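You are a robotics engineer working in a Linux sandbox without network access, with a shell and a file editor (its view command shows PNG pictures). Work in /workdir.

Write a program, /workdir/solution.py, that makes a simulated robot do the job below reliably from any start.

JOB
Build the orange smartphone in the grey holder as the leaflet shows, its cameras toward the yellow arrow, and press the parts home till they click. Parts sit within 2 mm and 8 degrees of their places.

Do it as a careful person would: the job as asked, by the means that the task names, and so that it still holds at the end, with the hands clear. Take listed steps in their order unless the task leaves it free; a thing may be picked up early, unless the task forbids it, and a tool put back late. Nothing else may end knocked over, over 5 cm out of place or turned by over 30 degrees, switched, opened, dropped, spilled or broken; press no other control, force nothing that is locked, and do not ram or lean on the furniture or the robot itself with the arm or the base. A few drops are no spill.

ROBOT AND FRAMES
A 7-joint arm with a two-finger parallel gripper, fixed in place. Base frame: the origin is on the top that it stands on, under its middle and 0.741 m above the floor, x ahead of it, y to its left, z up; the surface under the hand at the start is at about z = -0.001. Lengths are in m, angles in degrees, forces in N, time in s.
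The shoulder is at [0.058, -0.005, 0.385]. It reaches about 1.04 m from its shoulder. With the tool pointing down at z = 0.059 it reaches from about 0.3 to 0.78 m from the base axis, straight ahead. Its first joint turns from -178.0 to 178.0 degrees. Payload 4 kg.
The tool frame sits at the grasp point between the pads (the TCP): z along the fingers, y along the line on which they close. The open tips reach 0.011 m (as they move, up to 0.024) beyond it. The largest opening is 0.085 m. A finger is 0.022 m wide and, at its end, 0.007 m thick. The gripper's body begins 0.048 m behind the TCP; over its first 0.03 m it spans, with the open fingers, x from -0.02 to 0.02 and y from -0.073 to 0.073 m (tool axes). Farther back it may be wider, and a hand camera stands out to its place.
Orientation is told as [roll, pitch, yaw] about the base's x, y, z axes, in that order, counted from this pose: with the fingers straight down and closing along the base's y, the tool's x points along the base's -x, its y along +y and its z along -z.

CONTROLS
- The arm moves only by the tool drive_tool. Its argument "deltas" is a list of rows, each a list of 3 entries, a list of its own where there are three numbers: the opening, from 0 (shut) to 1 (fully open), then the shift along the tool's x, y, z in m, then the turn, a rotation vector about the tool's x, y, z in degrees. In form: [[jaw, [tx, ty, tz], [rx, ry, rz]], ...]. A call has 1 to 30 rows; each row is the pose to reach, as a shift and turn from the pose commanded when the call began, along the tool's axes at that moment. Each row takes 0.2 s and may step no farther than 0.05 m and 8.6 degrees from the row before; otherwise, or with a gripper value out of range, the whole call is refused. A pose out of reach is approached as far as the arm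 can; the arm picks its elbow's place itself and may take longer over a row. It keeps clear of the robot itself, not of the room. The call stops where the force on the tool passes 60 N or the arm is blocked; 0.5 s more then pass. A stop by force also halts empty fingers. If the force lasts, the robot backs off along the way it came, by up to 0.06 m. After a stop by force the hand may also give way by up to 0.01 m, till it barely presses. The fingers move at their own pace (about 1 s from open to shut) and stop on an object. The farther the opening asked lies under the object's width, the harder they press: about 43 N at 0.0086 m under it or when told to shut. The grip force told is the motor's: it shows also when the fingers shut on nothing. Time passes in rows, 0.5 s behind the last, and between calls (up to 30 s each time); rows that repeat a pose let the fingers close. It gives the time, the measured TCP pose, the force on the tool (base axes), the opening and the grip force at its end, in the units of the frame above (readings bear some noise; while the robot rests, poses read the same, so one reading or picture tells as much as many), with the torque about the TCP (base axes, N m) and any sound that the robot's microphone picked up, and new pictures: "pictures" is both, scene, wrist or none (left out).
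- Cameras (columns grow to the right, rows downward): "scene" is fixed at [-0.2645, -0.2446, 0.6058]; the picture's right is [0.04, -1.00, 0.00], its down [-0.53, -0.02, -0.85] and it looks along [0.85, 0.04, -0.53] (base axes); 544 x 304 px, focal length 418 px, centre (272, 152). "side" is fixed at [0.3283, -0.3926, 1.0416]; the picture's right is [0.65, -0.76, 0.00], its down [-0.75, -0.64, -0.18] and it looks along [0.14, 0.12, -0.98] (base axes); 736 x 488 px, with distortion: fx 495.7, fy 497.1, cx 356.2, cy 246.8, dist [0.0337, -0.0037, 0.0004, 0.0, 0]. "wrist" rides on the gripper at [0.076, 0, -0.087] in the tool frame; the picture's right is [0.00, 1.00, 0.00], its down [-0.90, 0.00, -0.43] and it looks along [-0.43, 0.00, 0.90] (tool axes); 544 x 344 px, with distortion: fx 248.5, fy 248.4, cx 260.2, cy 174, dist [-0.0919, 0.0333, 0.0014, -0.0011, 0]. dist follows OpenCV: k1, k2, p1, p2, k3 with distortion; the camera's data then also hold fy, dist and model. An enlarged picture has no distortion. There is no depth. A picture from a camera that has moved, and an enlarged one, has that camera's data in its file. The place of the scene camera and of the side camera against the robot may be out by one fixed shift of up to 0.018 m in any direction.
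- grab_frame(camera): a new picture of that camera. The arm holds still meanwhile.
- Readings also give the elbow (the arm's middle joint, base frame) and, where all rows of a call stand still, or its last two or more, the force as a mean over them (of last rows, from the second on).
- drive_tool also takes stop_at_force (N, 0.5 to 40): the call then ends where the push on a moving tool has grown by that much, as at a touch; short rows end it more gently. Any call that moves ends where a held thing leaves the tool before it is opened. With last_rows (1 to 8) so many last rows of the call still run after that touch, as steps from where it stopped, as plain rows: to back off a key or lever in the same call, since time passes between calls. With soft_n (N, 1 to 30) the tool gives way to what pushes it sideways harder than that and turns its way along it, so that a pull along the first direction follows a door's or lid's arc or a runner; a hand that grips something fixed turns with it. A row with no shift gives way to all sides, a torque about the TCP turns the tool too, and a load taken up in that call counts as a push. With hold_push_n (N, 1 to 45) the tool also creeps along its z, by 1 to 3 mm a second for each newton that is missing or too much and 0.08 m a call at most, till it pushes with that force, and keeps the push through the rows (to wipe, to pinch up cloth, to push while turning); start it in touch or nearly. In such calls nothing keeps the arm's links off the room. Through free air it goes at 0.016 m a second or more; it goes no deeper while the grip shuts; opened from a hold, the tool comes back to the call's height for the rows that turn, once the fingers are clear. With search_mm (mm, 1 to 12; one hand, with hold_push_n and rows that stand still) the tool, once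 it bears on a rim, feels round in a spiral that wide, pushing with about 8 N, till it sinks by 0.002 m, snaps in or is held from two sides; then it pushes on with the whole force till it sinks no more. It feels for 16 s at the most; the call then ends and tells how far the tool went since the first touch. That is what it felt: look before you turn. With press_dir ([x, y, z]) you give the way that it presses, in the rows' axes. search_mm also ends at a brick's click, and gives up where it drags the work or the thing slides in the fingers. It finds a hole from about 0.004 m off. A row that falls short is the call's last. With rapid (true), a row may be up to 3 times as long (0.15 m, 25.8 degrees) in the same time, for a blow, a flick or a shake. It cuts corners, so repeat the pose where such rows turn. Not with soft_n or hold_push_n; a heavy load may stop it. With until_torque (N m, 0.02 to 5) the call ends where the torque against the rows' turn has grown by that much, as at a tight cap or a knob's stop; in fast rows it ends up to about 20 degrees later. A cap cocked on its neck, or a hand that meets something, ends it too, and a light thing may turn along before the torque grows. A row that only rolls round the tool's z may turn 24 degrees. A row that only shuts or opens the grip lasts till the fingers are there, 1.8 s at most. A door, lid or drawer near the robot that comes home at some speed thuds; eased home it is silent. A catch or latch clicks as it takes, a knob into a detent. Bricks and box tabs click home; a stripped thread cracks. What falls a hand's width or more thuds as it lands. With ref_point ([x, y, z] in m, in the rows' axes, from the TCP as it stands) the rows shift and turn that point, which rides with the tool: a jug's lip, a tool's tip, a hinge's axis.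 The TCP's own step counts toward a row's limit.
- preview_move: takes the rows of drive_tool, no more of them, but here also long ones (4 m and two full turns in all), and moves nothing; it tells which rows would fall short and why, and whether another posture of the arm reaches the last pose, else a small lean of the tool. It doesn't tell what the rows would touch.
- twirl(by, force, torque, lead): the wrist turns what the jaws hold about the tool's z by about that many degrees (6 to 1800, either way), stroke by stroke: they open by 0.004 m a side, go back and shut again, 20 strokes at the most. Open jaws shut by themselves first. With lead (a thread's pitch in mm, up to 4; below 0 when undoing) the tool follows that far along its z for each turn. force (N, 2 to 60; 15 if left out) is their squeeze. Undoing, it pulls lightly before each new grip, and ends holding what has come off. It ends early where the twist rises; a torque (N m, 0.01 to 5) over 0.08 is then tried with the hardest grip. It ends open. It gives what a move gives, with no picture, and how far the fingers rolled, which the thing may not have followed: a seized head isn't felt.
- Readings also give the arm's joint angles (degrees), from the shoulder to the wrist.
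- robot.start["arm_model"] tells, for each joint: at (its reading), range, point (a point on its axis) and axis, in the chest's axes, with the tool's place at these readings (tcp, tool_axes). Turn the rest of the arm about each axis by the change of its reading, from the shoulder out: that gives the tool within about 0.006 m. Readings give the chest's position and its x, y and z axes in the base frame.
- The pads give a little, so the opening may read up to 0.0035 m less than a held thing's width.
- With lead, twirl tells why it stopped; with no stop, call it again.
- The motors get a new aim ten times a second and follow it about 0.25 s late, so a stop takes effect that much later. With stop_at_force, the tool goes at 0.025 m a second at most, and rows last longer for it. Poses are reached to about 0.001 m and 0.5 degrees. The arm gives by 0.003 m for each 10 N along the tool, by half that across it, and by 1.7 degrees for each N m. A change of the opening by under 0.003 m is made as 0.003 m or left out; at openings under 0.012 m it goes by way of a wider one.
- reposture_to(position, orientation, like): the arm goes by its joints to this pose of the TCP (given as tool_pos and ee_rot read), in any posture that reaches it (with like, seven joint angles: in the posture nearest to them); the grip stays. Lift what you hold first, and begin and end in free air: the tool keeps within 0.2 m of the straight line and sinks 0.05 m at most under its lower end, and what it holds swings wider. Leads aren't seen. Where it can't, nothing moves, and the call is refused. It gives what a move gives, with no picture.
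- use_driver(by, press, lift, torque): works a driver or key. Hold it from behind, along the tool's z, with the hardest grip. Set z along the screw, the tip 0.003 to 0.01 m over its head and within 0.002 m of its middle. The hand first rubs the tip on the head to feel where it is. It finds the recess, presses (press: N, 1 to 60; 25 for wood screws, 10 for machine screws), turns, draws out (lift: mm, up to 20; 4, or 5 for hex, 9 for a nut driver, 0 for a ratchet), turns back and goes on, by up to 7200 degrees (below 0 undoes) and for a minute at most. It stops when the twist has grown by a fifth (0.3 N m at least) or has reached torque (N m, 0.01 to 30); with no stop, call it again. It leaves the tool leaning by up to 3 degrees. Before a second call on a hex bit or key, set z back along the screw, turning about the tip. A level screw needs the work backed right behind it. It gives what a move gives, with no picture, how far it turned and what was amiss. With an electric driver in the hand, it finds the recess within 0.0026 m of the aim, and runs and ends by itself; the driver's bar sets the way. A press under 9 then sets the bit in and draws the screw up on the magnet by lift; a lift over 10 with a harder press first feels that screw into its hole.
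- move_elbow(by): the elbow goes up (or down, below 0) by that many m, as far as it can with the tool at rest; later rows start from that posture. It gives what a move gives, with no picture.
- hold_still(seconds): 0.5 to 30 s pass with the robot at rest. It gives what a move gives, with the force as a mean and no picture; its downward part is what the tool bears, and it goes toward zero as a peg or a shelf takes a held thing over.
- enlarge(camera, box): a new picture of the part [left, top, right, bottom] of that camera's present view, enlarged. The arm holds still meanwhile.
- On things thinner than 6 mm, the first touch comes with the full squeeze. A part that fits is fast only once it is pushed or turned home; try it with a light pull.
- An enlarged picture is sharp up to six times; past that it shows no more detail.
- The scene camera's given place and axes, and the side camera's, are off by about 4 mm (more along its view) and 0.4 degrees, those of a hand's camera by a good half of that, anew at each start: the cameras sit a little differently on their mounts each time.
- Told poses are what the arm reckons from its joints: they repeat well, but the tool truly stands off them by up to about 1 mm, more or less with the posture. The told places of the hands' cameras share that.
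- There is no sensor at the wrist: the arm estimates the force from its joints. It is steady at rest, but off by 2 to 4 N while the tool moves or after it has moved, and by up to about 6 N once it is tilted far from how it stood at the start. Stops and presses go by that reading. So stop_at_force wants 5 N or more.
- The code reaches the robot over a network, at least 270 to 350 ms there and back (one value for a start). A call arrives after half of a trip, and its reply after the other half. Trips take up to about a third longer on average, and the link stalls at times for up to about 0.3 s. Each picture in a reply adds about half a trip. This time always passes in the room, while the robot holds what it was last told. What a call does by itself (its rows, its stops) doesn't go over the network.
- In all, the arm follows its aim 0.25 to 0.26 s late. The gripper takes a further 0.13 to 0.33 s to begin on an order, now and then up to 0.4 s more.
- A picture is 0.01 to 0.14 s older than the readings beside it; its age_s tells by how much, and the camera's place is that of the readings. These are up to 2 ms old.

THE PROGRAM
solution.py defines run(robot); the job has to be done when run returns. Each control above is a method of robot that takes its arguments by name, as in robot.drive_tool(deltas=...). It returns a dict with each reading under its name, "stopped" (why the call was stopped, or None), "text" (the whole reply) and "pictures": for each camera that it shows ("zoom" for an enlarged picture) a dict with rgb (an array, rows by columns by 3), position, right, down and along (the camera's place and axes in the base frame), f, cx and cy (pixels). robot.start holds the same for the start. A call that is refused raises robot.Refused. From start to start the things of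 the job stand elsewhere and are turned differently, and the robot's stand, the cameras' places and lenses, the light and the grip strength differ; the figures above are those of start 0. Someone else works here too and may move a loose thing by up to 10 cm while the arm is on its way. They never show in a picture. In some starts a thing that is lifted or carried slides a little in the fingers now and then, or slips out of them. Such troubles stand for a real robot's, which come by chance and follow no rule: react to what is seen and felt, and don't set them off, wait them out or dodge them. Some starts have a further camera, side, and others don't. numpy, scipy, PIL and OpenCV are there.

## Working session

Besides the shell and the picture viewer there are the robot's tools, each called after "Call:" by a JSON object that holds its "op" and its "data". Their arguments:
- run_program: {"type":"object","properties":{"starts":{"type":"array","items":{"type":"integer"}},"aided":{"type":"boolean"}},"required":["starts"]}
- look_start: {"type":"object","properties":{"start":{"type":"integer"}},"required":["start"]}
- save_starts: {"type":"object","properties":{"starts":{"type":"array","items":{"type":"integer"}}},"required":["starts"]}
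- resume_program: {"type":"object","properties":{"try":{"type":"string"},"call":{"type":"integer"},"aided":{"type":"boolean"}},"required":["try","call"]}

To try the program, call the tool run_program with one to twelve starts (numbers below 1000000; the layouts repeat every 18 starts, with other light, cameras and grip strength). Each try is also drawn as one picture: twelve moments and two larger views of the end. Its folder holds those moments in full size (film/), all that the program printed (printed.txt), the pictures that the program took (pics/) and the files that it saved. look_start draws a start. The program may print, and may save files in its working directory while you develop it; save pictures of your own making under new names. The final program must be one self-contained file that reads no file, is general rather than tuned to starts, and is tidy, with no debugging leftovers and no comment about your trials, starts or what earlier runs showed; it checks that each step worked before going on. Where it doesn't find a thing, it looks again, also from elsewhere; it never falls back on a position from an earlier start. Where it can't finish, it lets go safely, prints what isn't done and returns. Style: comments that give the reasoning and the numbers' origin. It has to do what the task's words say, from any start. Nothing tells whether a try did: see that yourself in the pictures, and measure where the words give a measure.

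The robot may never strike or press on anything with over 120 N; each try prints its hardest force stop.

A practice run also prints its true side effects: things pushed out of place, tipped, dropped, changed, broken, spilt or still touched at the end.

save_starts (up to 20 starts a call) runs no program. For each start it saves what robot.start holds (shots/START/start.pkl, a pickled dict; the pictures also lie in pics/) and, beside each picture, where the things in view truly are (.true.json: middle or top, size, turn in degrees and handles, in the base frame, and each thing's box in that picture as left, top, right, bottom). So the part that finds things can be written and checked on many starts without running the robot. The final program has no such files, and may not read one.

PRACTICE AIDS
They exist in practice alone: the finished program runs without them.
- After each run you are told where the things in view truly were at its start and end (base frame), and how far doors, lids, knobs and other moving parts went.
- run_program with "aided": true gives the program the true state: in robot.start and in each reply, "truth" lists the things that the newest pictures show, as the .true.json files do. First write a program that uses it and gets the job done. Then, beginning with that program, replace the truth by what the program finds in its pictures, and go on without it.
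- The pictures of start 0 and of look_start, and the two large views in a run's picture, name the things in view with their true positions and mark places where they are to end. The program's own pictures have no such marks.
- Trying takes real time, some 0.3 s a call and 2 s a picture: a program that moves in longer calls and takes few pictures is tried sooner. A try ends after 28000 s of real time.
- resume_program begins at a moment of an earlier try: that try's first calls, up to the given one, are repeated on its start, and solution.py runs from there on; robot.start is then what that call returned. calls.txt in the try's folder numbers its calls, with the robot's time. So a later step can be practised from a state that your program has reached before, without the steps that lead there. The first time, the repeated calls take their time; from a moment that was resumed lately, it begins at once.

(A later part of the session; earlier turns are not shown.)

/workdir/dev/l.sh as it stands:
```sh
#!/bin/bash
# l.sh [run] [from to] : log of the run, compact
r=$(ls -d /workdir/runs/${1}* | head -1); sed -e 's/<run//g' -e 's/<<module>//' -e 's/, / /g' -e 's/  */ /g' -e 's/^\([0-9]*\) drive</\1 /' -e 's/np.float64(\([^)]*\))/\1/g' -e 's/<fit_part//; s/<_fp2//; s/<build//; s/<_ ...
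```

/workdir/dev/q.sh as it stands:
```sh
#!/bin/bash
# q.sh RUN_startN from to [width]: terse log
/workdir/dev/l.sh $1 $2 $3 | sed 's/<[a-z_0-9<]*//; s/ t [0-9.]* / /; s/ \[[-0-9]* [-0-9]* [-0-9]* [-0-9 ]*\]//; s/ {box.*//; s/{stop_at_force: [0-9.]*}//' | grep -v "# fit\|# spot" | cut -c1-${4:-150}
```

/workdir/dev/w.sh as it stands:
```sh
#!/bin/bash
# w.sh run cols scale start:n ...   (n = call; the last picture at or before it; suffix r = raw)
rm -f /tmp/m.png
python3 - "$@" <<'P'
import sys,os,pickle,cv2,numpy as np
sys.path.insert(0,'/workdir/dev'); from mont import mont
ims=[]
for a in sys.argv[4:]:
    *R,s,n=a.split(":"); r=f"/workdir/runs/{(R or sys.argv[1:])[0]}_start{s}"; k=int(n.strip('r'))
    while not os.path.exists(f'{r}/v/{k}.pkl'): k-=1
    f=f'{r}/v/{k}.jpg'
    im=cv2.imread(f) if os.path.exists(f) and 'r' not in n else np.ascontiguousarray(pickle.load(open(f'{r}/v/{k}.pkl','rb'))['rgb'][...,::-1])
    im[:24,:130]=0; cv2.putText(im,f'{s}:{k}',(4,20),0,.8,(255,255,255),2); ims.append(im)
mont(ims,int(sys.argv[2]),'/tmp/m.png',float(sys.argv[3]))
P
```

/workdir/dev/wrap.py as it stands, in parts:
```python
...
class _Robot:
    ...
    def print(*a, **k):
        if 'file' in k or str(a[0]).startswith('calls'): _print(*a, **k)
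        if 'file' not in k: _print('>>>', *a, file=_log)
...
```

Call:
{"op": "run_program", "data": {"starts": [124,80,126,127,128,113,115,129,131,132,142,130], "aided": true}}

```text
start 124: the program ran to its end; ended at 954 s after 476 calls; force stops 0; side effects: none; picture: runs/085_start124/film.png
truly, at the start (base frame, m): small phone frame middle [0.444, 0.192, 0.007], turned 10.0 degrees; phone earpiece middle [0.384, 0.365, 0.007], turned 10.0 degrees; headphone jack middle [0.296, 0.349, 0.008], turned 10.0 degrees; sim reader middle [0.362, 0.234, 0.007], turned 10.0 degrees; memory card reader middle [0.317, 0.226, 0.007], turned 10.0 degrees; vibration motor middle [0.371, 0.18, 0.007], turned 10.0 degrees; phone loudspeaker middle [0.696, 0.191, 0.008], turned -1.0 degrees; rear camera middle [0.43, 0.373, 0.008], turned 10.0 degrees; front camera middle [0.339, 0.357, 0.008], turned 10.0 degrees; small main board middle [0.422, 0.31, 0.007], turned 10.0 degrees; large shield middle [0.353, 0.298, 0.007], turned 10.0 degrees; small shield middle [0.304, 0.29, 0.007], turned 10.0 degrees; charging port board middle [0.342, 0.124, 0.008], turned 10.0 degrees; small phone battery middle [0.702, 0.116, 0.008], turned -1.0 degrees; wide board bracket middle [0.918, 0.349, -0.003], turned 29.0 degrees; narrow antenna bracket middle [0.721, 0.341, 0.005], turned -1.0 degrees
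truly, at the end (base frame, m): small phone frame middle [0.59, 0.264, 0.02], turned -2.0 degrees; phone earpiece middle [0.384, 0.365, 0.007], turned 10.0 degrees; headphone jack middle [0.296, 0.349, 0.008], turned 10.0 degrees; sim reader middle [0.362, 0.234, 0.007], turned 10.0 degrees; memory card reader middle [0.317, 0.226, 0.007], turned 10.0 degrees; vibration motor middle [0.371, 0.18, 0.007], turned 11.0 degrees; phone loudspeaker middle [0.696, 0.191, 0.008], turned -1.0 degrees; rear camera middle [0.43, 0.373, 0.008], turned 10.0 degrees; front camera middle [0.339, 0.357, 0.008], turned 10.0 degrees; small main board middle [0.591, 0.296, 0.022], turned -2.0 degrees; large shield middle [0.353, 0.299, 0.007], turned 10.0 degrees; small shield middle [0.602, 0.295, 0.024], turned -2.0 degrees; charging port board middle [0.342, 0.124, 0.008], turned 10.0 degrees; small phone battery middle [0.702, 0.116, 0.008], turned -1.0 degrees; wide board bracket middle [0.918, 0.349, -0.003], turned 29.0 degrees; narrow antenna bracket middle [0.721, 0.341, 0.005], turned -1.0 degrees
calls 476 real 778 cpu 93

start 80: the program ran to its end; ended at 1180 s after 533 calls; force stops 0; side effects: none; picture: runs/085_start80/film.png
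truly, at the start (base frame, m): small phone frame middle [0.406, 0.128, 0.009], turned -6.0 degrees; phone earpiece middle [0.397, 0.31, 0.009], turned -6.0 degrees; headphone jack middle [0.307, 0.32, 0.009], turned -6.0 degrees; sim reader middle [0.339, 0.191, 0.009], turned -6.0 degrees; memory card reader middle [0.293, 0.196, 0.009], turned -6.0 degrees; vibration motor middle [0.333, 0.136, 0.009], turned -6.0 degrees; phone loudspeaker middle [0.71, 0.199, 0.009], turned 12.0 degrees; rear camera middle [0.442, 0.305, 0.01], turned -6.0 degrees; front camera middle [0.351, 0.315, 0.009], turned -6.0 degrees; small main board middle [0.418, 0.247, 0.009], turned -6.0 degrees; large shield middle [0.348, 0.255, 0.009], turned -6.0 degrees; small shield middle [0.298, 0.261, 0.009], turned -6.0 degrees; charging port board middle [0.289, 0.091, 0.009], turned -6.0 degrees; small phone battery middle [0.732, 0.127, 0.01], turned 12.0 degrees; wide board bracket middle [0.506, 0.365, -0.001], turned -110.0 degrees; narrow antenna bracket middle [0.701, 0.351, 0.006], turned 12.0 degrees
truly, at the end (base frame, m): small phone frame middle [0.575, 0.286, 0.022], turned 3.0 degrees; phone earpiece middle [0.397, 0.31, 0.009], turned -6.0 degrees; headphone jack middle [0.307, 0.32, 0.009], turned -6.0 degrees; sim reader middle [0.339, 0.191, 0.009], turned -6.0 degrees; memory card reader middle [0.293, 0.196, 0.009], turned -6.0 degrees; vibration motor middle [0.333, 0.136, 0.009], turned -6.0 degrees; phone loudspeaker middle [0.71, 0.199, 0.009], turned 12.0 degrees; rear camera middle [0.442, 0.305, 0.01], turned -6.0 degrees; front camera middle [0.351, 0.315, 0.009], turned -6.0 degrees; small main board middle [0.574, 0.317, 0.024], turned 3.0 degrees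; large shield middle [0.348, 0.255, 0.009], turned -6.0 degrees; small shield middle [0.258, 0.255, -0.002], turned 60.0 degrees; charging port board middle [0.289, 0.091, 0.009], turned -6.0 degrees; small phone battery middle [0.732, 0.127, 0.01], turned 12.0 degrees; wide board bracket middle [0.506, 0.365, -0.001], turned -110.0 degrees; narrow antenna bracket middle [0.701, 0.351, 0.006], turned 12.0 degrees
calls 533 real 1020 cpu 191

start 126: the program ran to its end; ended at 2684 s after 1300 calls; force stops 0; side effects: none; picture: runs/085_start126/film.png
truly, at the start (base frame, m): small phone frame middle [0.485, 0.094, 0.004], turned 21.0 degrees; phone earpiece middle [0.392, 0.251, 0.003], turned 21.0 degrees; headphone jack middle [0.308, 0.219, 0.004], turned 21.0 degrees; sim reader middle [0.396, 0.119, 0.003], turned 21.0 degrees; memory card reader middle [0.353, 0.102, 0.003], turned 21.0 degrees; vibration motor middle [0.416, 0.068, 0.003], turned 21.0 degrees; phone loudspeaker middle [0.701, 0.11, 0.004], turned -10.0 degrees; rear camera middle [0.435, 0.268, 0.004], turned 21.0 degrees; front camera middle [0.349, 0.235, 0.004], turned 21.0 degrees; small main board middle [0.44, 0.206, 0.003], turned 21.0 degrees; large shield middle [0.374, 0.18, 0.003], turned 21.0 degrees; small shield middle [0.328, 0.162, 0.003], turned 21.0 degrees; charging port board middle [0.398, 0.007, 0.004], turned 21.0 degrees; small phone battery middle [0.695, 0.035, 0.004], turned -10.0 degrees; wide board bracket middle [0.787, 0.088, -0.005], turned 28.0 degrees; narrow antenna bracket middle [0.75, 0.253, 0.001], turned -10.0 degrees
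truly, at the end (base frame, m): small phone frame middle [0.604, 0.225, 0.017], turned -5.0 degrees; phone earpiece middle [0.392, 0.252, 0.003], turned 21.0 degrees; headphone jack middle [0.308, 0.219, 0.004], turned 21.0 degrees; sim reader middle [0.396, 0.119, 0.003], turned 21.0 degrees; memory card reader middle [0.353, 0.103, 0.003], turned 21.0 degrees; vibration motor middle [0.416, 0.068, 0.003], turned 22.0 degrees; phone loudspeaker middle [0.701, 0.11, 0.004], turned -10.0 degrees; rear camera middle [0.435, 0.268, 0.004], turned 21.0 degrees; front camera middle [0.349, 0.235, 0.004], turned 21.0 degrees; small main board middle [0.606, 0.256, 0.019], turned -5.0 degrees; large shield middle [0.375, 0.18, 0.003], turned 21.0 degrees; small shield middle [0.325, 0.153, 0.001], turned 0.0 degrees; charging port board middle [0.398, 0.007, 0.004], turned 21.0 degrees; small phone battery middle [0.695, 0.035, 0.004], turned -10.0 degrees; wide board bracket middle [0.787, 0.088, -0.005], turned 28.0 degrees; narrow antenna bracket middle [0.75, 0.253, 0.001], turned -10.0 degrees
calls 1301 real 2151 cpu 226

start 127: the program ran to its end; ended at 2449 s after 1089 calls; force stops 1, the hardest at 60 N; side effects: none; picture: runs/085_start127/film.png
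truly, at the start (base frame, m): small phone frame middle [0.408, -0.133, 0.011], turned -44.0 degrees; phone earpiece middle [0.511, 0.018, 0.01], turned -44.0 degrees; headphone jack middle [0.446, 0.08, 0.011], turned -44.0 degrees; sim reader middle [0.392, -0.042, 0.01], turned -44.0 degrees; memory card reader middle [0.359, -0.01, 0.01], turned -44.0 degrees; vibration motor middle [0.354, -0.082, 0.01], turned -44.0 degrees; phone loudspeaker middle [0.5, -0.406, 0.011], turned -60.0 degrees; rear camera middle [0.544, -0.014, 0.011], turned -44.0 degrees; front camera middle [0.478, 0.049, 0.011], turned -44.0 degrees; small main board middle [0.489, -0.045, 0.01], turned -44.0 degrees; large shield middle [0.439, 0.003, 0.01], turned -44.0 degrees; small shield middle [0.403, 0.038, 0.01], turned -44.0 degrees; charging port board middle [0.292, -0.092, 0.011], turned -44.0 degrees; small phone battery middle [0.439, -0.45, 0.011], turned -60.0 degrees; wide board bracket middle [0.411, -0.304, 0.0], turned 153.0 degrees; narrow antenna bracket middle [0.641, -0.35, 0.008], turned -60.0 degrees
truly, at the end (base frame, m): small phone frame middle [0.525, -0.228, 0.024], turned -57.0 degrees; phone earpiece middle [0.511, 0.018, 0.01], turned -44.0 degrees; headphone jack middle [0.446, 0.08, 0.011], turned -44.0 degrees; sim reader middle [0.393, -0.042, 0.01], turned -44.0 degrees; memory card reader middle [0.359, -0.01, 0.01], turned -44.0 degrees; vibration motor middle [0.354, -0.082, 0.01], turned -44.0 degrees; phone loudspeaker middle [0.5, -0.406, 0.011], turned -60.0 degrees; rear camera middle [0.544, -0.014, 0.011], turned -44.0 degrees; front camera middle [0.478, 0.049, 0.011], turned -44.0 degrees; small main board middle [0.551, -0.21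, 0.026], turned -56.0 degrees; large shield middle [0.439, 0.003, 0.01], turned -44.0 degrees; small shield middle [0.558, -0.221, 0.028], turned 125.0 degrees; charging port board middle [0.292, -0.091, 0.011], turned -44.0 degrees; small phone battery middle [0.439, -0.45, 0.011], turned -60.0 degrees; wide board bracket middle [0.411, -0.304, 0.0], turned 153.0 degrees; narrow antenna bracket middle [0.641, -0.35, 0.008], turned -60.0 degrees
calls 1090 real 2401 cpu 769

start 128: the program ran to its end; ended at 2555 s after 1300 calls; force stops 0; side effects: none; picture: runs/085_start128/film.png
truly, at the start (base frame, m): small phone frame middle [0.473, 0.099, 0.004], turned 3.0 degrees; phone earpiece middle [0.434, 0.278, 0.004], turned 3.0 degrees; headphone jack middle [0.344, 0.273, 0.004], turned 3.0 degrees; sim reader middle [0.397, 0.151, 0.004], turned 3.0 degrees; memory card reader middle [0.351, 0.148, 0.004], turned 3.0 degrees; vibration motor middle [0.399, 0.096, 0.004], turned 3.0 degrees; phone loudspeaker middle [0.706, 0.151, 0.004], turned -16.0 degrees; rear camera middle [0.48, 0.28, 0.005], turned 3.0 degrees; front camera middle [0.388, 0.275, 0.004], turned 3.0 degrees; small main board middle [0.465, 0.219, 0.003], turned 3.0 degrees; large shield middle [0.395, 0.216, 0.003], turned 3.0 degrees; small shield middle [0.345, 0.213, 0.003], turned 3.0 degrees; charging port board middle [0.364, 0.044, 0.004], turned 3.0 degrees; small phone battery middle [0.692, 0.077, 0.004], turned -16.0 degrees; wide board bracket middle [0.686, 0.257, 0.0], turned 145.0 degrees; narrow antenna bracket middle [0.768, 0.289, 0.001], turned -16.0 degrees
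truly, at the end (base frame, m): small phone frame middle [0.607, 0.19, 0.017], turned -11.0 degrees; phone earpiece middle [0.434, 0.278, 0.004], turned 3.0 degrees; headphone jack middle [0.344, 0.273, 0.004], turned 3.0 degrees; sim reader middle [0.397, 0.151, 0.004], turned 3.0 degrees; memory card reader middle [0.351, 0.148, 0.004], turned 3.0 degrees; vibration motor middle [0.4, 0.096, 0.004], turned 3.0 degrees; phone loudspeaker middle [0.706, 0.151, 0.004], turned -16.0 degrees; rear camera middle [0.48, 0.28, 0.005], turned 3.0 degrees; front camera middle [0.388, 0.275, 0.004], turned 3.0 degrees; small main board middle [0.613, 0.22, 0.019], turned -12.0 degrees; large shield middle [0.395, 0.216, 0.003], turned 3.0 degrees; small shield middle [0.346, 0.213, 0.003], turned 2.0 degrees; charging port board middle [0.364, 0.044, 0.004], turned 3.0 degrees; small phone battery middle [0.692, 0.077, 0.004], turned -16.0 degrees; wide board bracket middle [0.686, 0.257, 0.0], turned 145.0 degrees; narrow antenna bracket middle [0.768, 0.289, 0.001], turned -16.0 degrees
calls 1301 real 2033 cpu 109

start 113: the program ran to its end; ended at 2227 s after 1040 calls; force stops 0; side effects: none; picture: runs/085_start113/film.png
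truly, at the start (base frame, m): small phone frame middle [0.406, 0.135, 0.012], turned -123.0 degrees; phone earpiece middle [0.573, 0.062, 0.012], turned -123.0 degrees; headphone jack middle [0.622, 0.137, 0.012], turned -123.0 degrees; sim reader middle [0.493, 0.167, 0.012], turned -123.0 degrees; memory card reader middle [0.518, 0.206, 0.012], turned -123.0 degrees; vibration motor middle [0.447, 0.197, 0.012], turned -123.0 degrees; phone loudspeaker middle [0.268, -0.075, 0.012], turned -137.0 degrees; rear camera middle [0.548, 0.023, 0.013], turned -123.0 degrees; front camera middle [0.598, 0.1, 0.012], turned -123.0 degrees; small main board middle [0.508, 0.071, 0.012], turned -123.0 degrees; large shield middle [0.546, 0.13, 0.012], turned -123.0 degrees; small shield middle [0.573, 0.172, 0.012], turned -123.0 degrees; charging port board middle [0.425, 0.256, 0.012], turned -123.0 degrees; small phone battery middle [0.211, -0.025, 0.013], turned -137.0 degrees; wide board bracket middle [0.229, 0.088, 0.002], turned -169.0 degrees; narrow antenna bracket middle [0.354, -0.2, 0.009], turned -137.0 degrees
truly, at the end (base frame, m): small phone frame middle [0.368, -0.024, 0.025], turned -133.0 degrees; phone earpiece middle [0.573, 0.062, 0.012], turned -123.0 degrees; headphone jack middle [0.622, 0.137, 0.012], turned -123.0 degrees; sim reader middle [0.493, 0.167, 0.012], turned -123.0 degrees; memory card reader middle [0.518, 0.206, 0.012], turned -123.0 degrees; vibration motor middle [0.447, 0.197, 0.012], turned -123.0 degrees; phone loudspeaker middle [0.268, -0.075, 0.012], turned -137.0 degrees; rear camera middle [0.548, 0.023, 0.013], turned -123.0 degrees; front camera middle [0.598, 0.1, 0.012], turned -123.0 degrees; small main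 board middle [0.508, 0.071, 0.012], turned -123.0 degrees; large shield middle [0.546, 0.13, 0.012], turned -123.0 degrees; small shield middle [0.573, 0.172, 0.012], turned -123.0 degrees; charging port board middle [0.425, 0.256, 0.012], turned -123.0 degrees; small phone battery middle [0.211, -0.025, 0.013], turned -137.0 degrees; wide board bracket middle [0.229, 0.088, 0.002], turned -169.0 degrees; narrow antenna bracket middle [0.354, -0.2, 0.009], turned -137.0 degrees
calls 1041 real 2401 cpu 1020

start 115: the program ran to its end; ended at 2545 s after 1300 calls; force stops 0; side effects: none; picture: runs/085_start115/film.png
truly, at the start (base frame, m): small phone frame middle [0.395, -0.196, 0.009], turned -54.0 degrees; phone earpiece middle [0.522, -0.065, 0.008], turned -54.0 degrees; headphone jack middle [0.469, 0.007, 0.009], turned -54.0 degrees; sim reader middle [0.396, -0.104, 0.008], turned -54.0 degrees; memory card reader middle [0.368, -0.067, 0.008], turned -54.0 degrees; vibration motor middle [0.351, -0.136, 0.008], turned -54.0 degrees; phone loudspeaker middle [0.597, -0.402, 0.009], turned -55.0 degrees; rear camera middle [0.55, -0.102, 0.009], turned -54.0 degrees; front camera middle [0.495, -0.028, 0.009], turned -54.0 degrees; small main board middle [0.491, -0.123, 0.008], turned -54.0 degrees; large shield middle [0.449, -0.067, 0.008], turned -54.0 degrees; small shield middle [0.419, -0.027, 0.008], turned -54.0 degrees; charging port board middle [0.289, -0.135, 0.009], turned -54.0 degrees; small phone battery middle [0.54, -0.451, 0.009], turned -55.0 degrees; wide board bracket middle [0.454, -0.343, -0.002], turned -25.0 degrees; narrow antenna bracket middle [0.733, -0.334, 0.006], turned -55.0 degrees
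truly, at the end (base frame, m): small phone frame middle [0.591, -0.259, 0.022], turned -44.0 degrees; phone earpiece middle [0.522, -0.065, 0.008], turned -54.0 degrees; headphone jack middle [0.469, 0.007, 0.009], turned -54.0 degrees; sim reader middle [0.396, -0.104, 0.008], turned -54.0 degrees; memory card reader middle [0.368, -0.067, 0.008], turned -54.0 degrees; vibration motor middle [0.351, -0.136, 0.008], turned -54.0 degrees; phone loudspeaker middle [0.598, -0.403, 0.009], turned -55.0 degrees; rear camera middle [0.55, -0.102, 0.009], turned -54.0 degrees; front camera middle [0.495, -0.028, 0.009], turned -54.0 degrees; small main board middle [0.491, -0.123, 0.008], turned -54.0 degrees; large shield middle [0.449, -0.067, 0.008], turned -54.0 degrees; small shield middle [0.419, -0.027, 0.008], turned -54.0 degrees; charging port board middle [0.289, -0.135, 0.009], turned -54.0 degrees; small phone battery middle [0.541, -0.451, 0.009], turned -55.0 degrees; wide board bracket middle [0.454, -0.343, -0.002], turned -25.0 degrees; narrow antenna bracket middle [0.734, -0.335, 0.006], turned -55.0 degrees
calls 1301 real 1824 cpu 76

start 129: the program ran to its end; ended at 2453 s after 1300 calls; force stops 0; side effects: none; picture: runs/085_start129/film.png
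truly, at the start (base frame, m): small phone frame middle [0.315, 0.206, 0.004], turned -117.0 degrees; phone earpiece middle [0.489, 0.153, 0.003], turned -117.0 degrees; headphone jack middle [0.529, 0.233, 0.004], turned -117.0 degrees; sim reader middle [0.397, 0.248, 0.003], turned -117.0 degrees; memory card reader middle [0.418, 0.289, 0.003], turned -117.0 degrees; vibration motor middle [0.348, 0.272, 0.003], turned -117.0 degrees; phone loudspeaker middle [0.309, -0.073, 0.004], turned -123.0 degrees; rear camera middle [0.469, 0.111, 0.004], turned -117.0 degrees; front camera middle [0.51, 0.194, 0.004], turned -117.0 degrees; small main board middle [0.423, 0.154, 0.003], turned -117.0 degrees; large shield middle [0.454, 0.217, 0.003], turned -117.0 degrees; small shield middle [0.477, 0.262, 0.003], turned -117.0 degrees; charging port board middle [0.32, 0.329, 0.004], turned -117.0 degrees; small phone battery middle [0.242, -0.038, 0.004], turned -123.0 degrees; wide board bracket middle [0.491, -0.055, -0.007], turned -138.0 degrees; narrow antenna bracket middle [0.422, -0.174, 0.001], turned -123.0 degrees
truly, at the end (base frame, m): small phone frame middle [0.39, 0.014, 0.017], turned -124.0 degrees; phone earpiece middle [0.489, 0.153, 0.003], turned -117.0 degrees; headphone jack middle [0.529, 0.233, 0.004], turned -117.0 degrees; sim reader middle [0.397, 0.248, 0.003], turned -117.0 degrees; memory card reader middle [0.418, 0.289, 0.003], turned -117.0 degrees; vibration motor middle [0.348, 0.272, 0.003], turned -117.0 degrees; phone loudspeaker middle [0.309, -0.073, 0.004], turned -123.0 degrees; rear camera middle [0.469, 0.111, 0.004], turned -117.0 degrees; front camera middle [0.51, 0.194, 0.004], turned -117.0 degrees; small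 main board middle [0.423, 0.154, 0.003], turned -117.0 degrees; large shield middle [0.454, 0.217, 0.003], turned -117.0 degrees; small shield middle [0.477, 0.262, 0.003], turned -117.0 degrees; charging port board middle [0.32, 0.329, 0.004], turned -117.0 degrees; small phone battery middle [0.243, -0.038, 0.004], turned -123.0 degrees; wide board bracket middle [0.495, -0.064, -0.007], turned -138.0 degrees; narrow antenna bracket middle [0.422, -0.174, 0.001], turned -123.0 degrees
calls 1301 real 1811 cpu 102

start 131: the program ran to its end; ended at 2630 s after 1300 calls; force stops 1, the hardest at 60 N; side effects: ph cover is still touched; ph bezel is still touched; picture: runs/085_start131/film.png
truly, at the start (base frame, m): small phone frame middle [0.406, 0.135, 0.011], turned -123.0 degrees; phone earpiece middle [0.573, 0.062, 0.011], turned -123.0 degrees; headphone jack middle [0.622, 0.137, 0.012], turned -123.0 degrees; sim reader middle [0.493, 0.167, 0.011], turned -123.0 degrees; memory card reader middle [0.518, 0.206, 0.011], turned -123.0 degrees; vibration motor middle [0.447, 0.197, 0.011], turned -123.0 degrees; phone loudspeaker middle [0.268, -0.075, 0.012], turned -137.0 degrees; rear camera middle [0.548, 0.023, 0.012], turned -123.0 degrees; front camera middle [0.598, 0.1, 0.011], turned -123.0 degrees; small main board middle [0.508, 0.071, 0.011], turned -123.0 degrees; large shield middle [0.546, 0.13, 0.011], turned -123.0 degrees; small shield middle [0.573, 0.172, 0.011], turned -123.0 degrees; charging port board middle [0.425, 0.256, 0.012], turned -123.0 degrees; small phone battery middle [0.211, -0.025, 0.012], turned -137.0 degrees; wide board bracket middle [0.229, 0.088, 0.001], turned -169.0 degrees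; narrow antenna bracket middle [0.354, -0.2, 0.009], turned -137.0 degrees
truly, at the end (base frame, m): small phone frame middle [0.367, -0.024, 0.024], turned -133.0 degrees; phone earpiece middle [0.573, 0.062, 0.011], turned -123.0 degrees; headphone jack middle [0.622, 0.137, 0.012], turned -123.0 degrees; sim reader middle [0.493, 0.167, 0.011], turned -123.0 degrees; memory card reader middle [0.518, 0.205, 0.011], turned -123.0 degrees; vibration motor middle [0.447, 0.197, 0.011], turned -123.0 degrees; phone loudspeaker middle [0.267, -0.075, 0.012], turned -137.0 degrees; rear camera middle [0.548, 0.023, 0.012], turned -123.0 degrees; front camera middle [0.598, 0.1, 0.011], turned -123.0 degrees; small main board middle [0.508, 0.071, 0.011], turned -123.0 degrees; large shield middle [0.546, 0.13, 0.011], turned -123.0 degrees; small shield middle [0.573, 0.172, 0.011], turned -123.0 degrees; charging port board middle [0.425, 0.256, 0.012], turned -123.0 degrees; small phone battery middle [0.211, -0.025, 0.012], turned -137.0 degrees; wide board bracket middle [0.229, 0.088, 0.001], turned -169.0 degrees; narrow antenna bracket middle [0.354, -0.2, 0.009], turned -137.0 degrees
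calls 1301 real 2021 cpu 109

start 132: the program ran to its end; ended at 2608 s after 1300 calls; force stops 1, the hardest at 60 N; side effects: ph bezel is still touched; picture: runs/085_start132/film.png
truly, at the start (base frame, m): small phone frame middle [0.39, 0.209, 0.011], turned -122.0 degrees; phone earpiece middle [0.558, 0.138, 0.011], turned -122.0 degrees; headphone jack middle [0.606, 0.214, 0.011], turned -122.0 degrees; sim reader middle [0.476, 0.242, 0.01], turned -122.0 degrees; memory card reader middle [0.501, 0.281, 0.01], turned -122.0 degrees; vibration motor middle [0.43, 0.271, 0.011], turned -122.0 degrees; phone loudspeaker middle [0.302, -0.062, 0.011], turned -124.0 degrees; rear camera middle [0.533, 0.099, 0.011], turned -122.0 degrees; front camera middle [0.583, 0.177, 0.011], turned -122.0 degrees; small main board middle [0.492, 0.146, 0.01], turned -122.0 degrees; large shield middle [0.53, 0.205, 0.01], turned -122.0 degrees; small shield middle [0.557, 0.248, 0.01], turned -122.0 degrees; charging port board middle [0.408, 0.33, 0.011], turned -122.0 degrees; small phone battery middle [0.236, -0.026, 0.011], turned -124.0 degrees; wide board bracket middle [0.403, -0.065, 0.005], turned 4.0 degrees; narrow antenna bracket middle [0.414, -0.164, 0.008], turned -124.0 degrees
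truly, at the end (base frame, m): small phone frame middle [0.382, 0.035, 0.024], turned -124.0 degrees; phone earpiece middle [0.558, 0.138, 0.011], turned -122.0 degrees; headphone jack middle [0.606, 0.214, 0.011], turned -122.0 degrees; sim reader middle [0.476, 0.242, 0.01], turned -122.0 degrees; memory card reader middle [0.501, 0.281, 0.01], turned -122.0 degrees; vibration motor middle [0.43, 0.271, 0.011], turned -122.0 degrees; phone loudspeaker middle [0.302, -0.062, 0.011], turned -124.0 degrees; rear camera middle [0.533, 0.099, 0.011], turned -122.0 degrees; front camera middle [0.583, 0.177, 0.011], turned -122.0 degrees; small main board middle [0.492, 0.146, 0.01], turned -122.0 degrees; large shield middle [0.53, 0.205, 0.01], turned -122.0 degrees; small shield middle [0.557, 0.248, 0.01], turned -122.0 degrees; charging port board middle [0.408, 0.33, 0.011], turned -122.0 degrees; small phone battery middle [0.236, -0.026, 0.011], turned -124.0 degrees; wide board bracket middle [0.404, -0.066, 0.002], turned -1.0 degrees; narrow antenna bracket middle [0.414, -0.164, 0.008], turned -124.0 degrees
calls 1301 real 1937 cpu 142

start 142: the program ran to its end; ended at 165 s after 98 calls; force stops 0; side effects: none; picture: runs/085_start142/film.png
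truly, at the start (base frame, m): small phone frame middle [0.444, 0.192, 0.007], turned 10.0 degrees; phone earpiece middle [0.384, 0.365, 0.007], turned 10.0 degrees; headphone jack middle [0.296, 0.349, 0.007], turned 10.0 degrees; sim reader middle [0.362, 0.234, 0.007], turned 10.0 degrees; memory card reader middle [0.317, 0.226, 0.007], turned 10.0 degrees; vibration motor middle [0.371, 0.18, 0.007], turned 10.0 degrees; phone loudspeaker middle [0.696, 0.191, 0.007], turned -1.0 degrees; rear camera middle [0.43, 0.372, 0.008], turned 10.0 degrees; front camera middle [0.339, 0.357, 0.007], turned 10.0 degrees; small main board middle [0.422, 0.31, 0.006], turned 10.0 degrees; large shield middle [0.353, 0.298, 0.006], turned 10.0 degrees; small shield middle [0.304, 0.29, 0.006], turned 10.0 degrees; charging port board middle [0.342, 0.124, 0.007], turned 10.0 degrees; small phone battery middle [0.702, 0.116, 0.007], turned -1.0 degrees; wide board bracket middle [0.918, 0.349, -0.004], turned 29.0 degrees; narrow antenna bracket middle [0.721, 0.341, 0.004], turned -1.0 degrees
truly, at the end (base frame, m): small phone frame middle [0.59, 0.265, 0.02], turned -2.0 degrees; phone earpiece middle [0.384, 0.365, 0.007], turned 10.0 degrees; headphone jack middle [0.296, 0.349, 0.007], turned 10.0 degrees; sim reader middle [0.362, 0.234, 0.007], turned 10.0 degrees; memory card reader middle [0.317, 0.226, 0.007], turned 10.0 degrees; vibration motor middle [0.371, 0.18, 0.007], turned 10.0 degrees; phone loudspeaker middle [0.696, 0.191, 0.007], turned -1.0 degrees; rear camera middle [0.43, 0.372, 0.008], turned 10.0 degrees; small main board middle [0.422, 0.31, 0.006], turned 10.0 degrees; large shield middle [0.353, 0.298, 0.006], turned 10.0 degrees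; small shield middle [0.304, 0.29, 0.006], turned 10.0 degrees; charging port board middle [0.342, 0.124, 0.007], turned 10.0 degrees; small phone battery middle [0.702, 0.116, 0.007], turned -1.0 degrees; wide board bracket middle [0.918, 0.349, -0.004], turned 29.0 degrees; narrow antenna bracket middle [0.721, 0.341, 0.004], turned -1.0 degrees; orange phone cover middle [0.877, 0.239, -0.002], turned 23.0 degrees
calls 98 real 162 cpu 23

start 130: the program ran to its end; ended at 151 s after 81 calls; force stops 0; side effects: none; picture: runs/085_start130/film.png
truly, at the start (base frame, m): small phone frame middle [0.199, -0.34, 0.01], turned -63.0 degrees; phone earpiece middle [0.346, -0.231, 0.01], turned -63.0 degrees; headphone jack middle [0.305, -0.151, 0.011], turned -63.0 degrees; sim reader middle [0.215, -0.249, 0.01], turned -63.0 degrees; memory card reader middle [0.194, -0.208, 0.01], turned -63.0 degrees; vibration motor middle [0.166, -0.274, 0.01], turned -63.0 degrees; phone loudspeaker middle [0.303, -0.548, 0.011], turned -85.0 degrees; rear camera middle [0.367, -0.272, 0.011], turned -63.0 degrees; front camera middle [0.325, -0.19, 0.01], turned -63.0 degrees; small main board middle [0.305, -0.283, 0.01], turned -63.0 degrees; large shield middle [0.273, -0.221, 0.01], turned -63.0 degrees; small shield middle [0.251, -0.176, 0.01], turned -63.0 degrees; charging port board middle [0.104, -0.263, 0.011], turned -63.0 degrees; small phone battery middle [0.229, -0.561, 0.011], turned -85.0 degrees; wide board bracket middle [0.248, -0.462, 0.005], turned 64.0 degrees; narrow antenna bracket middle [0.454, -0.556, 0.008], turned -85.0 degrees
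truly, at the end (base frame, m): small phone frame middle [0.341, -0.428, 0.023], turned -83.0 degrees; phone earpiece middle [0.346, -0.231, 0.01], turned -63.0 degrees; headphone jack middle [0.305, -0.151, 0.011], turned -63.0 degrees; sim reader middle [0.215, -0.249, 0.01], turned -63.0 degrees; memory card reader middle [0.194, -0.208, 0.01], turned -63.0 degrees; vibration motor middle [0.166, -0.274, 0.01], turned -63.0 degrees; phone loudspeaker middle [0.303, -0.548, 0.011], turned -85.0 degrees; rear camera middle [0.367, -0.272, 0.011], turned -63.0 degrees; front camera middle [0.325, -0.19, 0.01], turned -63.0 degrees; small main board middle [0.305, -0.283, 0.01], turned -63.0 degrees; large shield middle [0.273, -0.221, 0.01], turned -63.0 degrees; small shield middle [0.251, -0.176, 0.01], turned -63.0 degrees; charging port board middle [0.104, -0.263, 0.011], turned -63.0 degrees; small phone battery middle [0.229, -0.561, 0.011], turned -85.0 degrees; wide board bracket middle [0.248, -0.462, 0.005], turned 64.0 degrees; narrow antenna bracket middle [0.454, -0.556, 0.008], turned -85.0 degrees
calls 81 real 138 cpu 12
```

```bash
cd /workdir; tail -5 runs/085_start142/log.txt | cut -c1-200; grep -H TEST runs/085*/log.txt | sed 's/runs.085_start//; s/.log.txt: *# TEST//' > /tmp/T.txt; python3 - <<'EOF'
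import re,collections
D=collections.defaultdict(list)
for l in open('/tmp/T.txt'):
    m=re.match(r'(\d+) (\w+) (\[.*?\])',l); D[m[2],m[3]].append('OFF' in l)
for k,v in D.items(): print(k,sum(v),len(v))
EOF
grep OFF /tmp/T.txt; grep "1.9\]" /tmp/T.txt | grep small | head -20
```

```text
    return self.at[step.base] @ step.seat
           ~~~~~~~^^^^^^^^^^^
KeyError: <<run_path>.Model object at 0x7f507bdbd350>

>>> calls 98 real 162 cpu 23
('glass', '[4.4]') 6 56
('glass', '[7.0]') 0 27
('glass', '[4.4, 1.9]') 0 26
('small', '[4.4]') 5 43
('small', '[7.0]') 1 18
('small', '[4.4, 1.9]') 0 19
113 glass [4.4] at(0.09,0.13,4.3,0.2|t0.5) open186(X) end(X) OFF
124 small [7.0] at(0.05,0.03,6.7,-0.0|t0.3) open237(3.1,2.1,-2) end(3.0,2.0,-2) OFF base0.4
124 small [4.4] at(-0.10,0.03,4.5,-0.2|t0.3) open278(-0.0,4.7,0) end(0.1,4.6,0) OFF base0.1
126 small [4.4] at(0.06,0.12,4.4,0.0|t0.2) open630(-0.1,5.6,-0) end(-0.0,5.4,-1) OFF base0.2
126 small [4.4] at(0.02,0.01,4.1,-0.2|t0.3) open749(1.9,-1.2,1) end(1.8,-1.4,1) OFF base0.3
127 small [4.4] at(0.14,-0.05,4.4,0.2|t0.3) open400(-0.6,4.5,-4) end(-0.6,4.5,-4) OFF base0.3
127 small [4.4] at(-0.12,0.18,4.5,0.3|t0.2) open773(X) end(X) OFF
129 glass [4.4] at(0.20,-0.17,4.4,0.3|t0.2) open326(X) end(X) OFF
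131 glass [4.4] at(0.07,0.02,4.2,0.2|t0.4) open587(-1.6,2.8,-2) end(-1.1,3.5,-4) OFF base1.2
131 glass [4.4] at(0.11,0.02,4.5,-0.1|t0.3) open888(X) end(X) OFF
132 glass [4.4] at(-0.18,0.18,4.2,-0.4|t0.3) open179(X) end(X) OFF
132 glass [4.4] at(-0.16,-0.26,4.5,-0.2|t0.2) open1174(-2.0,6.2,-12) end(-2.0,6.3,-11) OFF base0.5
124 small [4.4, 1.9] at(-0.29,-0.27,2.7,-0.2|t0.1) open332(-0.2,-0.4,-1) end(-0.3,-0.1,-0) ok base0.2
126 small [4.4, 1.9] at(0.62,0.12,2.3,-0.2|t0.4) open308(0.3,0.1,0) end(0.2,-0.0,0) ok base0.3
126 small [4.4, 1.9] at(0.09,-0.27,2.6,0.1|t0.4) open461(0.1,0.2,1) end(0.4,0.1,1) ok base0.2
126 small [4.4, 1.9] at(0.18,-0.20,2.0,0.3|t0.2) open709(0.1,-0.1,-0) end(-0.2,-0.2,0) ok base0.2
126 small [4.4, 1.9] at(0.49,0.17,2.2,0.0|t0.2) open890(0.3,0.3,1) end(0.3,0.3,1) ok base0.2
126 small [4.4, 1.9] at(0.15,-0.11,2.1,0.1|t0.1) open1065(-0.0,0.1,1) end(0.1,-0.1,0) ok base0.3
126 small [4.4, 1.9] at(0.44,0.28,2.3,0.2|t0.2) open1233(0.2,0.1,0) end(0.2,0.0,1) ok base0.4
127 small [4.4, 1.9] at(-0.29,-0.20,2.4,0.0|t0.2) open291(-0.5,0.1,2) end(-0.3,0.1,2) ok base0.4
127 small [4.4, 1.9] at(0.44,-0.04,2.3,-0.2|t0.3) open446(0.7,0.1,-0) end(0.5,-0.1,-0) ok base0.4
127 small [4.4, 1.9] at(0.28,0.24,2.5,-0.2|t0.1) open589(-0.2,0.6,0) end(-0.2,0.2,1) ok base0.2
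127 small [4.4, 1.9] at(0.25,0.06,2.5,0.4|t0.3) open736(1.1,0.4,0) end(0.5,0.0,0) ok base0.9
128 small [4.4, 1.9] at(0.00,0.20,2.2,-0.0|t0.2) open300(-0.1,0.2,-0) end(0.0,0.0,-0) ok base0.3
128 small [4.4, 1.9] at(0.30,0.20,2.4,-0.3|t0.2) open462(0.2,0.0,-0) end(0.3,-0.2,-0) ok base0.2
128 small [4.4, 1.9] at(0.45,-0.15,2.4,-0.0|t0.4) open618(0.1,-0.2,-0) end(0.2,-0.1,-0) ok base0.6
128 small [4.4, 1.9] at(-0.61,0.04,2.9,-0.4|t0.3) open795(-0.9,0.5,2) end(-0.3,0.1,2) ok base0.6
128 small [4.4, 1.9] at(0.49,0.15,2.3,0.2|t0.1) open949(0.1,0.2,1) end(0.2,-0.0,1) ok base0.2
128 small [4.4, 1.9] at(-0.51,0.01,2.6,0.1|t0.2) open1095(-0.4,0.1,-2) end(0.1,-0.1,-1) ok base0.8
128 small [4.4, 1.9] at(-0.04,-0.19,2.8,0.2|t0.5) open1244(0.4,0.1,-1) end(0.4,-0.1,-1) ok base0.1
80 small [4.4, 1.9] at(-0.23,0.09,2.2,-0.6|t0.2) open378(-0.3,0.2,-1) end(0.0,0.3,-1) ok base0.2
```

```bash
cd /workdir; python3 dev/s.py 085 -q | grep -E '!|start' | sed 's/ SURVEY.*//' | cut -c1-250 | awk '/start/{n=0} n++<9'
```

```text
085_start113
161 camera gl: (y90) !camera glass is not where it was
194 camera gl: !camera glass is not in sight !camera glass is not in sight !arm does not get to its aim; looking elsewhere !camera glass is not in sight !camera glass is not in sight !camera glass is not in sight !                                    
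085_start115
93 orange co: (y90 d1) !fingers missed orange cover
106 orange co: (y90 s22 d1) !orange cover is not where it was
1294 camera gl: (y90) !                                                        ^^^^^^^^^^ !calls 1301 real 1824 cpu 76
085_start124
370 small shi: (y-90) z3.2 snap@-1/drag_out DRAG S@381 (y-90) z3.8 DRAG S@392 (y-90) !fingers missed small shield (y0) !fingers missed small shield (y0) !fingers missed small shield (y-90) z3.4 DRAG S@431 (y-90) z3.4 DRAG S@442 (y-90) !fingers missed
085_start126
540 small shi: (y90) !arm stopped in row 6: held thing left tool; comman S@556 (y-90 s-6 L20 aside'tip20') !fingers missed small shield (y-90 s-6 L20 aside'tip20') !fingers missed small shield (y-90 L-16 aside'tip-16') !aside (y-90) [-.0 5.4 -1]
752 small shi: (y180) !arm stopped in row 9: held thing left tool; comman
776 small shi: S@781 (y90) back@783 (y90 aside'tip0') !aside (y90 s6 L65 aside'tip-57') back@800 (y90 s6 L65 aside'tip-57') !aside (y90) [.2 .5 -0]
1275 small shi: (y90) !arm stopped in row 14: held thing left tool; comma S@1290 (y180 s13) back@1294 (y-90 s14 aside'tip0') tilt90@1297 !                                                        ^^^^^^^^^^ !calls 1301 real 2151 cpu 226
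085_start127
739 small shi: (y90) !small shield is not where it was
781 small shi: !small shield is not in sight !small shield is not in sight !                                                        ^^^^^^^^^^ !calls 1090 real 2401 cpu 769
085_start128
1288 small shi: (y90 s-3) !                                                        ^^^^^^^^^^ !calls 1301 real 2033 cpu 109
085_start129
286 camera gl: (y90) ~0.7 !camera glass is not where it was
334 camera gl: S@339 (y90) !fingers missed camera glass (y90) !fingers missed camera glass (y90) !fingers missed camera glass (y90) z1.7 DRAG S@379 (y90) [-.1 .6 0]
1271 camera gl: (y90) !                                                        ^^^^^^^^^^ !calls 1301 real 1811 cpu 102
085_start130
81 small shi: !se] @ step.seat !calls 81 real 138 cpu 12
085_start131
775 camera gl: (y90) ~0.9 ~1.0 !arm stopped in row 4: held thing left tool; comman
836 camera gl: S@840 (y90) ~0.8 ~0.9 !camera glass is not where it was
896 camera gl: S@903 (y0) back@905 (y0 s6 L65 aside'tip-57') back@910 (y0 s6 L65 aside'tip-57') !aside (y-90) ~0.8 ~1.1 [-.4 -.1 -0]
1293 camera gl: (y-90) !                                                        ^^^^^^^^^^ !calls 1301 real 2021 cpu 109
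085_start132
158 camera gl: (y-90) !camera glass is not where it was
190 camera gl: S@198 (y-90) back@200 (y-90 aside'tip0') !fingers missed camera glass (y-90 s6 L65 aside'tip-57') back@212 (y180 aside'tip0') back@215 (y180 aside'tip0') !fingers missed camera glass (y-90 s6 L65 aside'tip-57') back@229 (y180 aside'tip
1292 camera gl: (y90) !                                                        ^^^^^^^^^^ !calls 1301 real 1937 cpu 142
085_start142
98 small shi: !se] @ step.seat !calls 98 real 162 cpu 23
085_start80
94 frame: (y90) !arm stopped in row 9: held thing left tool; comman
434 small shi: (y-90) z2.0 DRAG S@445 (y-90) !arm stopped in row 11: held thing left tool; comma S@461 (y-90) back@463 (y-90 aside'tip0') !aside (y-90 s6 L65 aside'tip-57') back@477 (y-90 s6 L65 aside'tip-57') !aside (y-90) !arm stopped in row 14: he
```

```bash
cd /workdir; dev/w.sh 085 3 0.9 113:186r 113:189r 113:196r 127:773r 127:776r 127:783r; dev/q.sh 085_start127 773 790 | cut -c1-200; dev/q.sh 085_start113 186 215 | grep readings | cut -c1-200
```

```text
773 look
774 let_go 5 [556.8 -219.3 64.2] [0.0 1.2 33.5] F [0.5 0.3 0.6] o 18.1 0.1 {stops so far: 1 the hardest at 60 N}
775 follow 7 [594.4 -194.8 70.1] [0.0 -0.1 33.5] F [-0.4 -0.2 -0.2] o 0.0 32.8 {stops so far: 1 the h
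776 look
777 look
778 follow 5 [566.5 -153.3 69.8] [0.0 -0.1 33.5] F [-0.8 0.9 0.5] o 0.0 32.8 {stops so far: 1 the hardest at 60 N}
779 look
780 follow 5 [594.5 -194.6 69.8] [0.0 -0.1 33.5] F [0.0 0.2 0.2] o 0.0 32.4 {stops so far: 1 the hardest at 60 N}
>>> the small shield is not where it was
781 follow 4 [593.8 -194.6 82.3] [0.0 -0.1 33.5] F [0.7 -2.5 -0.3] o 0.0 32.5 {stops so far: 1 the hardest at 60 N}
 # TEST small [4.4] at(-0.12,0.18,4.5,0.3|t0.2) open773(X) end(X) OFF
 # RES ====== small shield call 781
782 follow 15 [556.6 -219.4 309.7] [0.0 -0.1 66.0] F [2.0 0.2 1.7] o 0.0 32.4 {stops so far: 1 the hardest a
783 look
 # readings 785 [(0.73 1 [556.44 -221.67 35.23 -55.29 2.79])]
 # readings 198 [(0.8 1 [417.3 -43.48 41.69 -131.82 4.69])]
```

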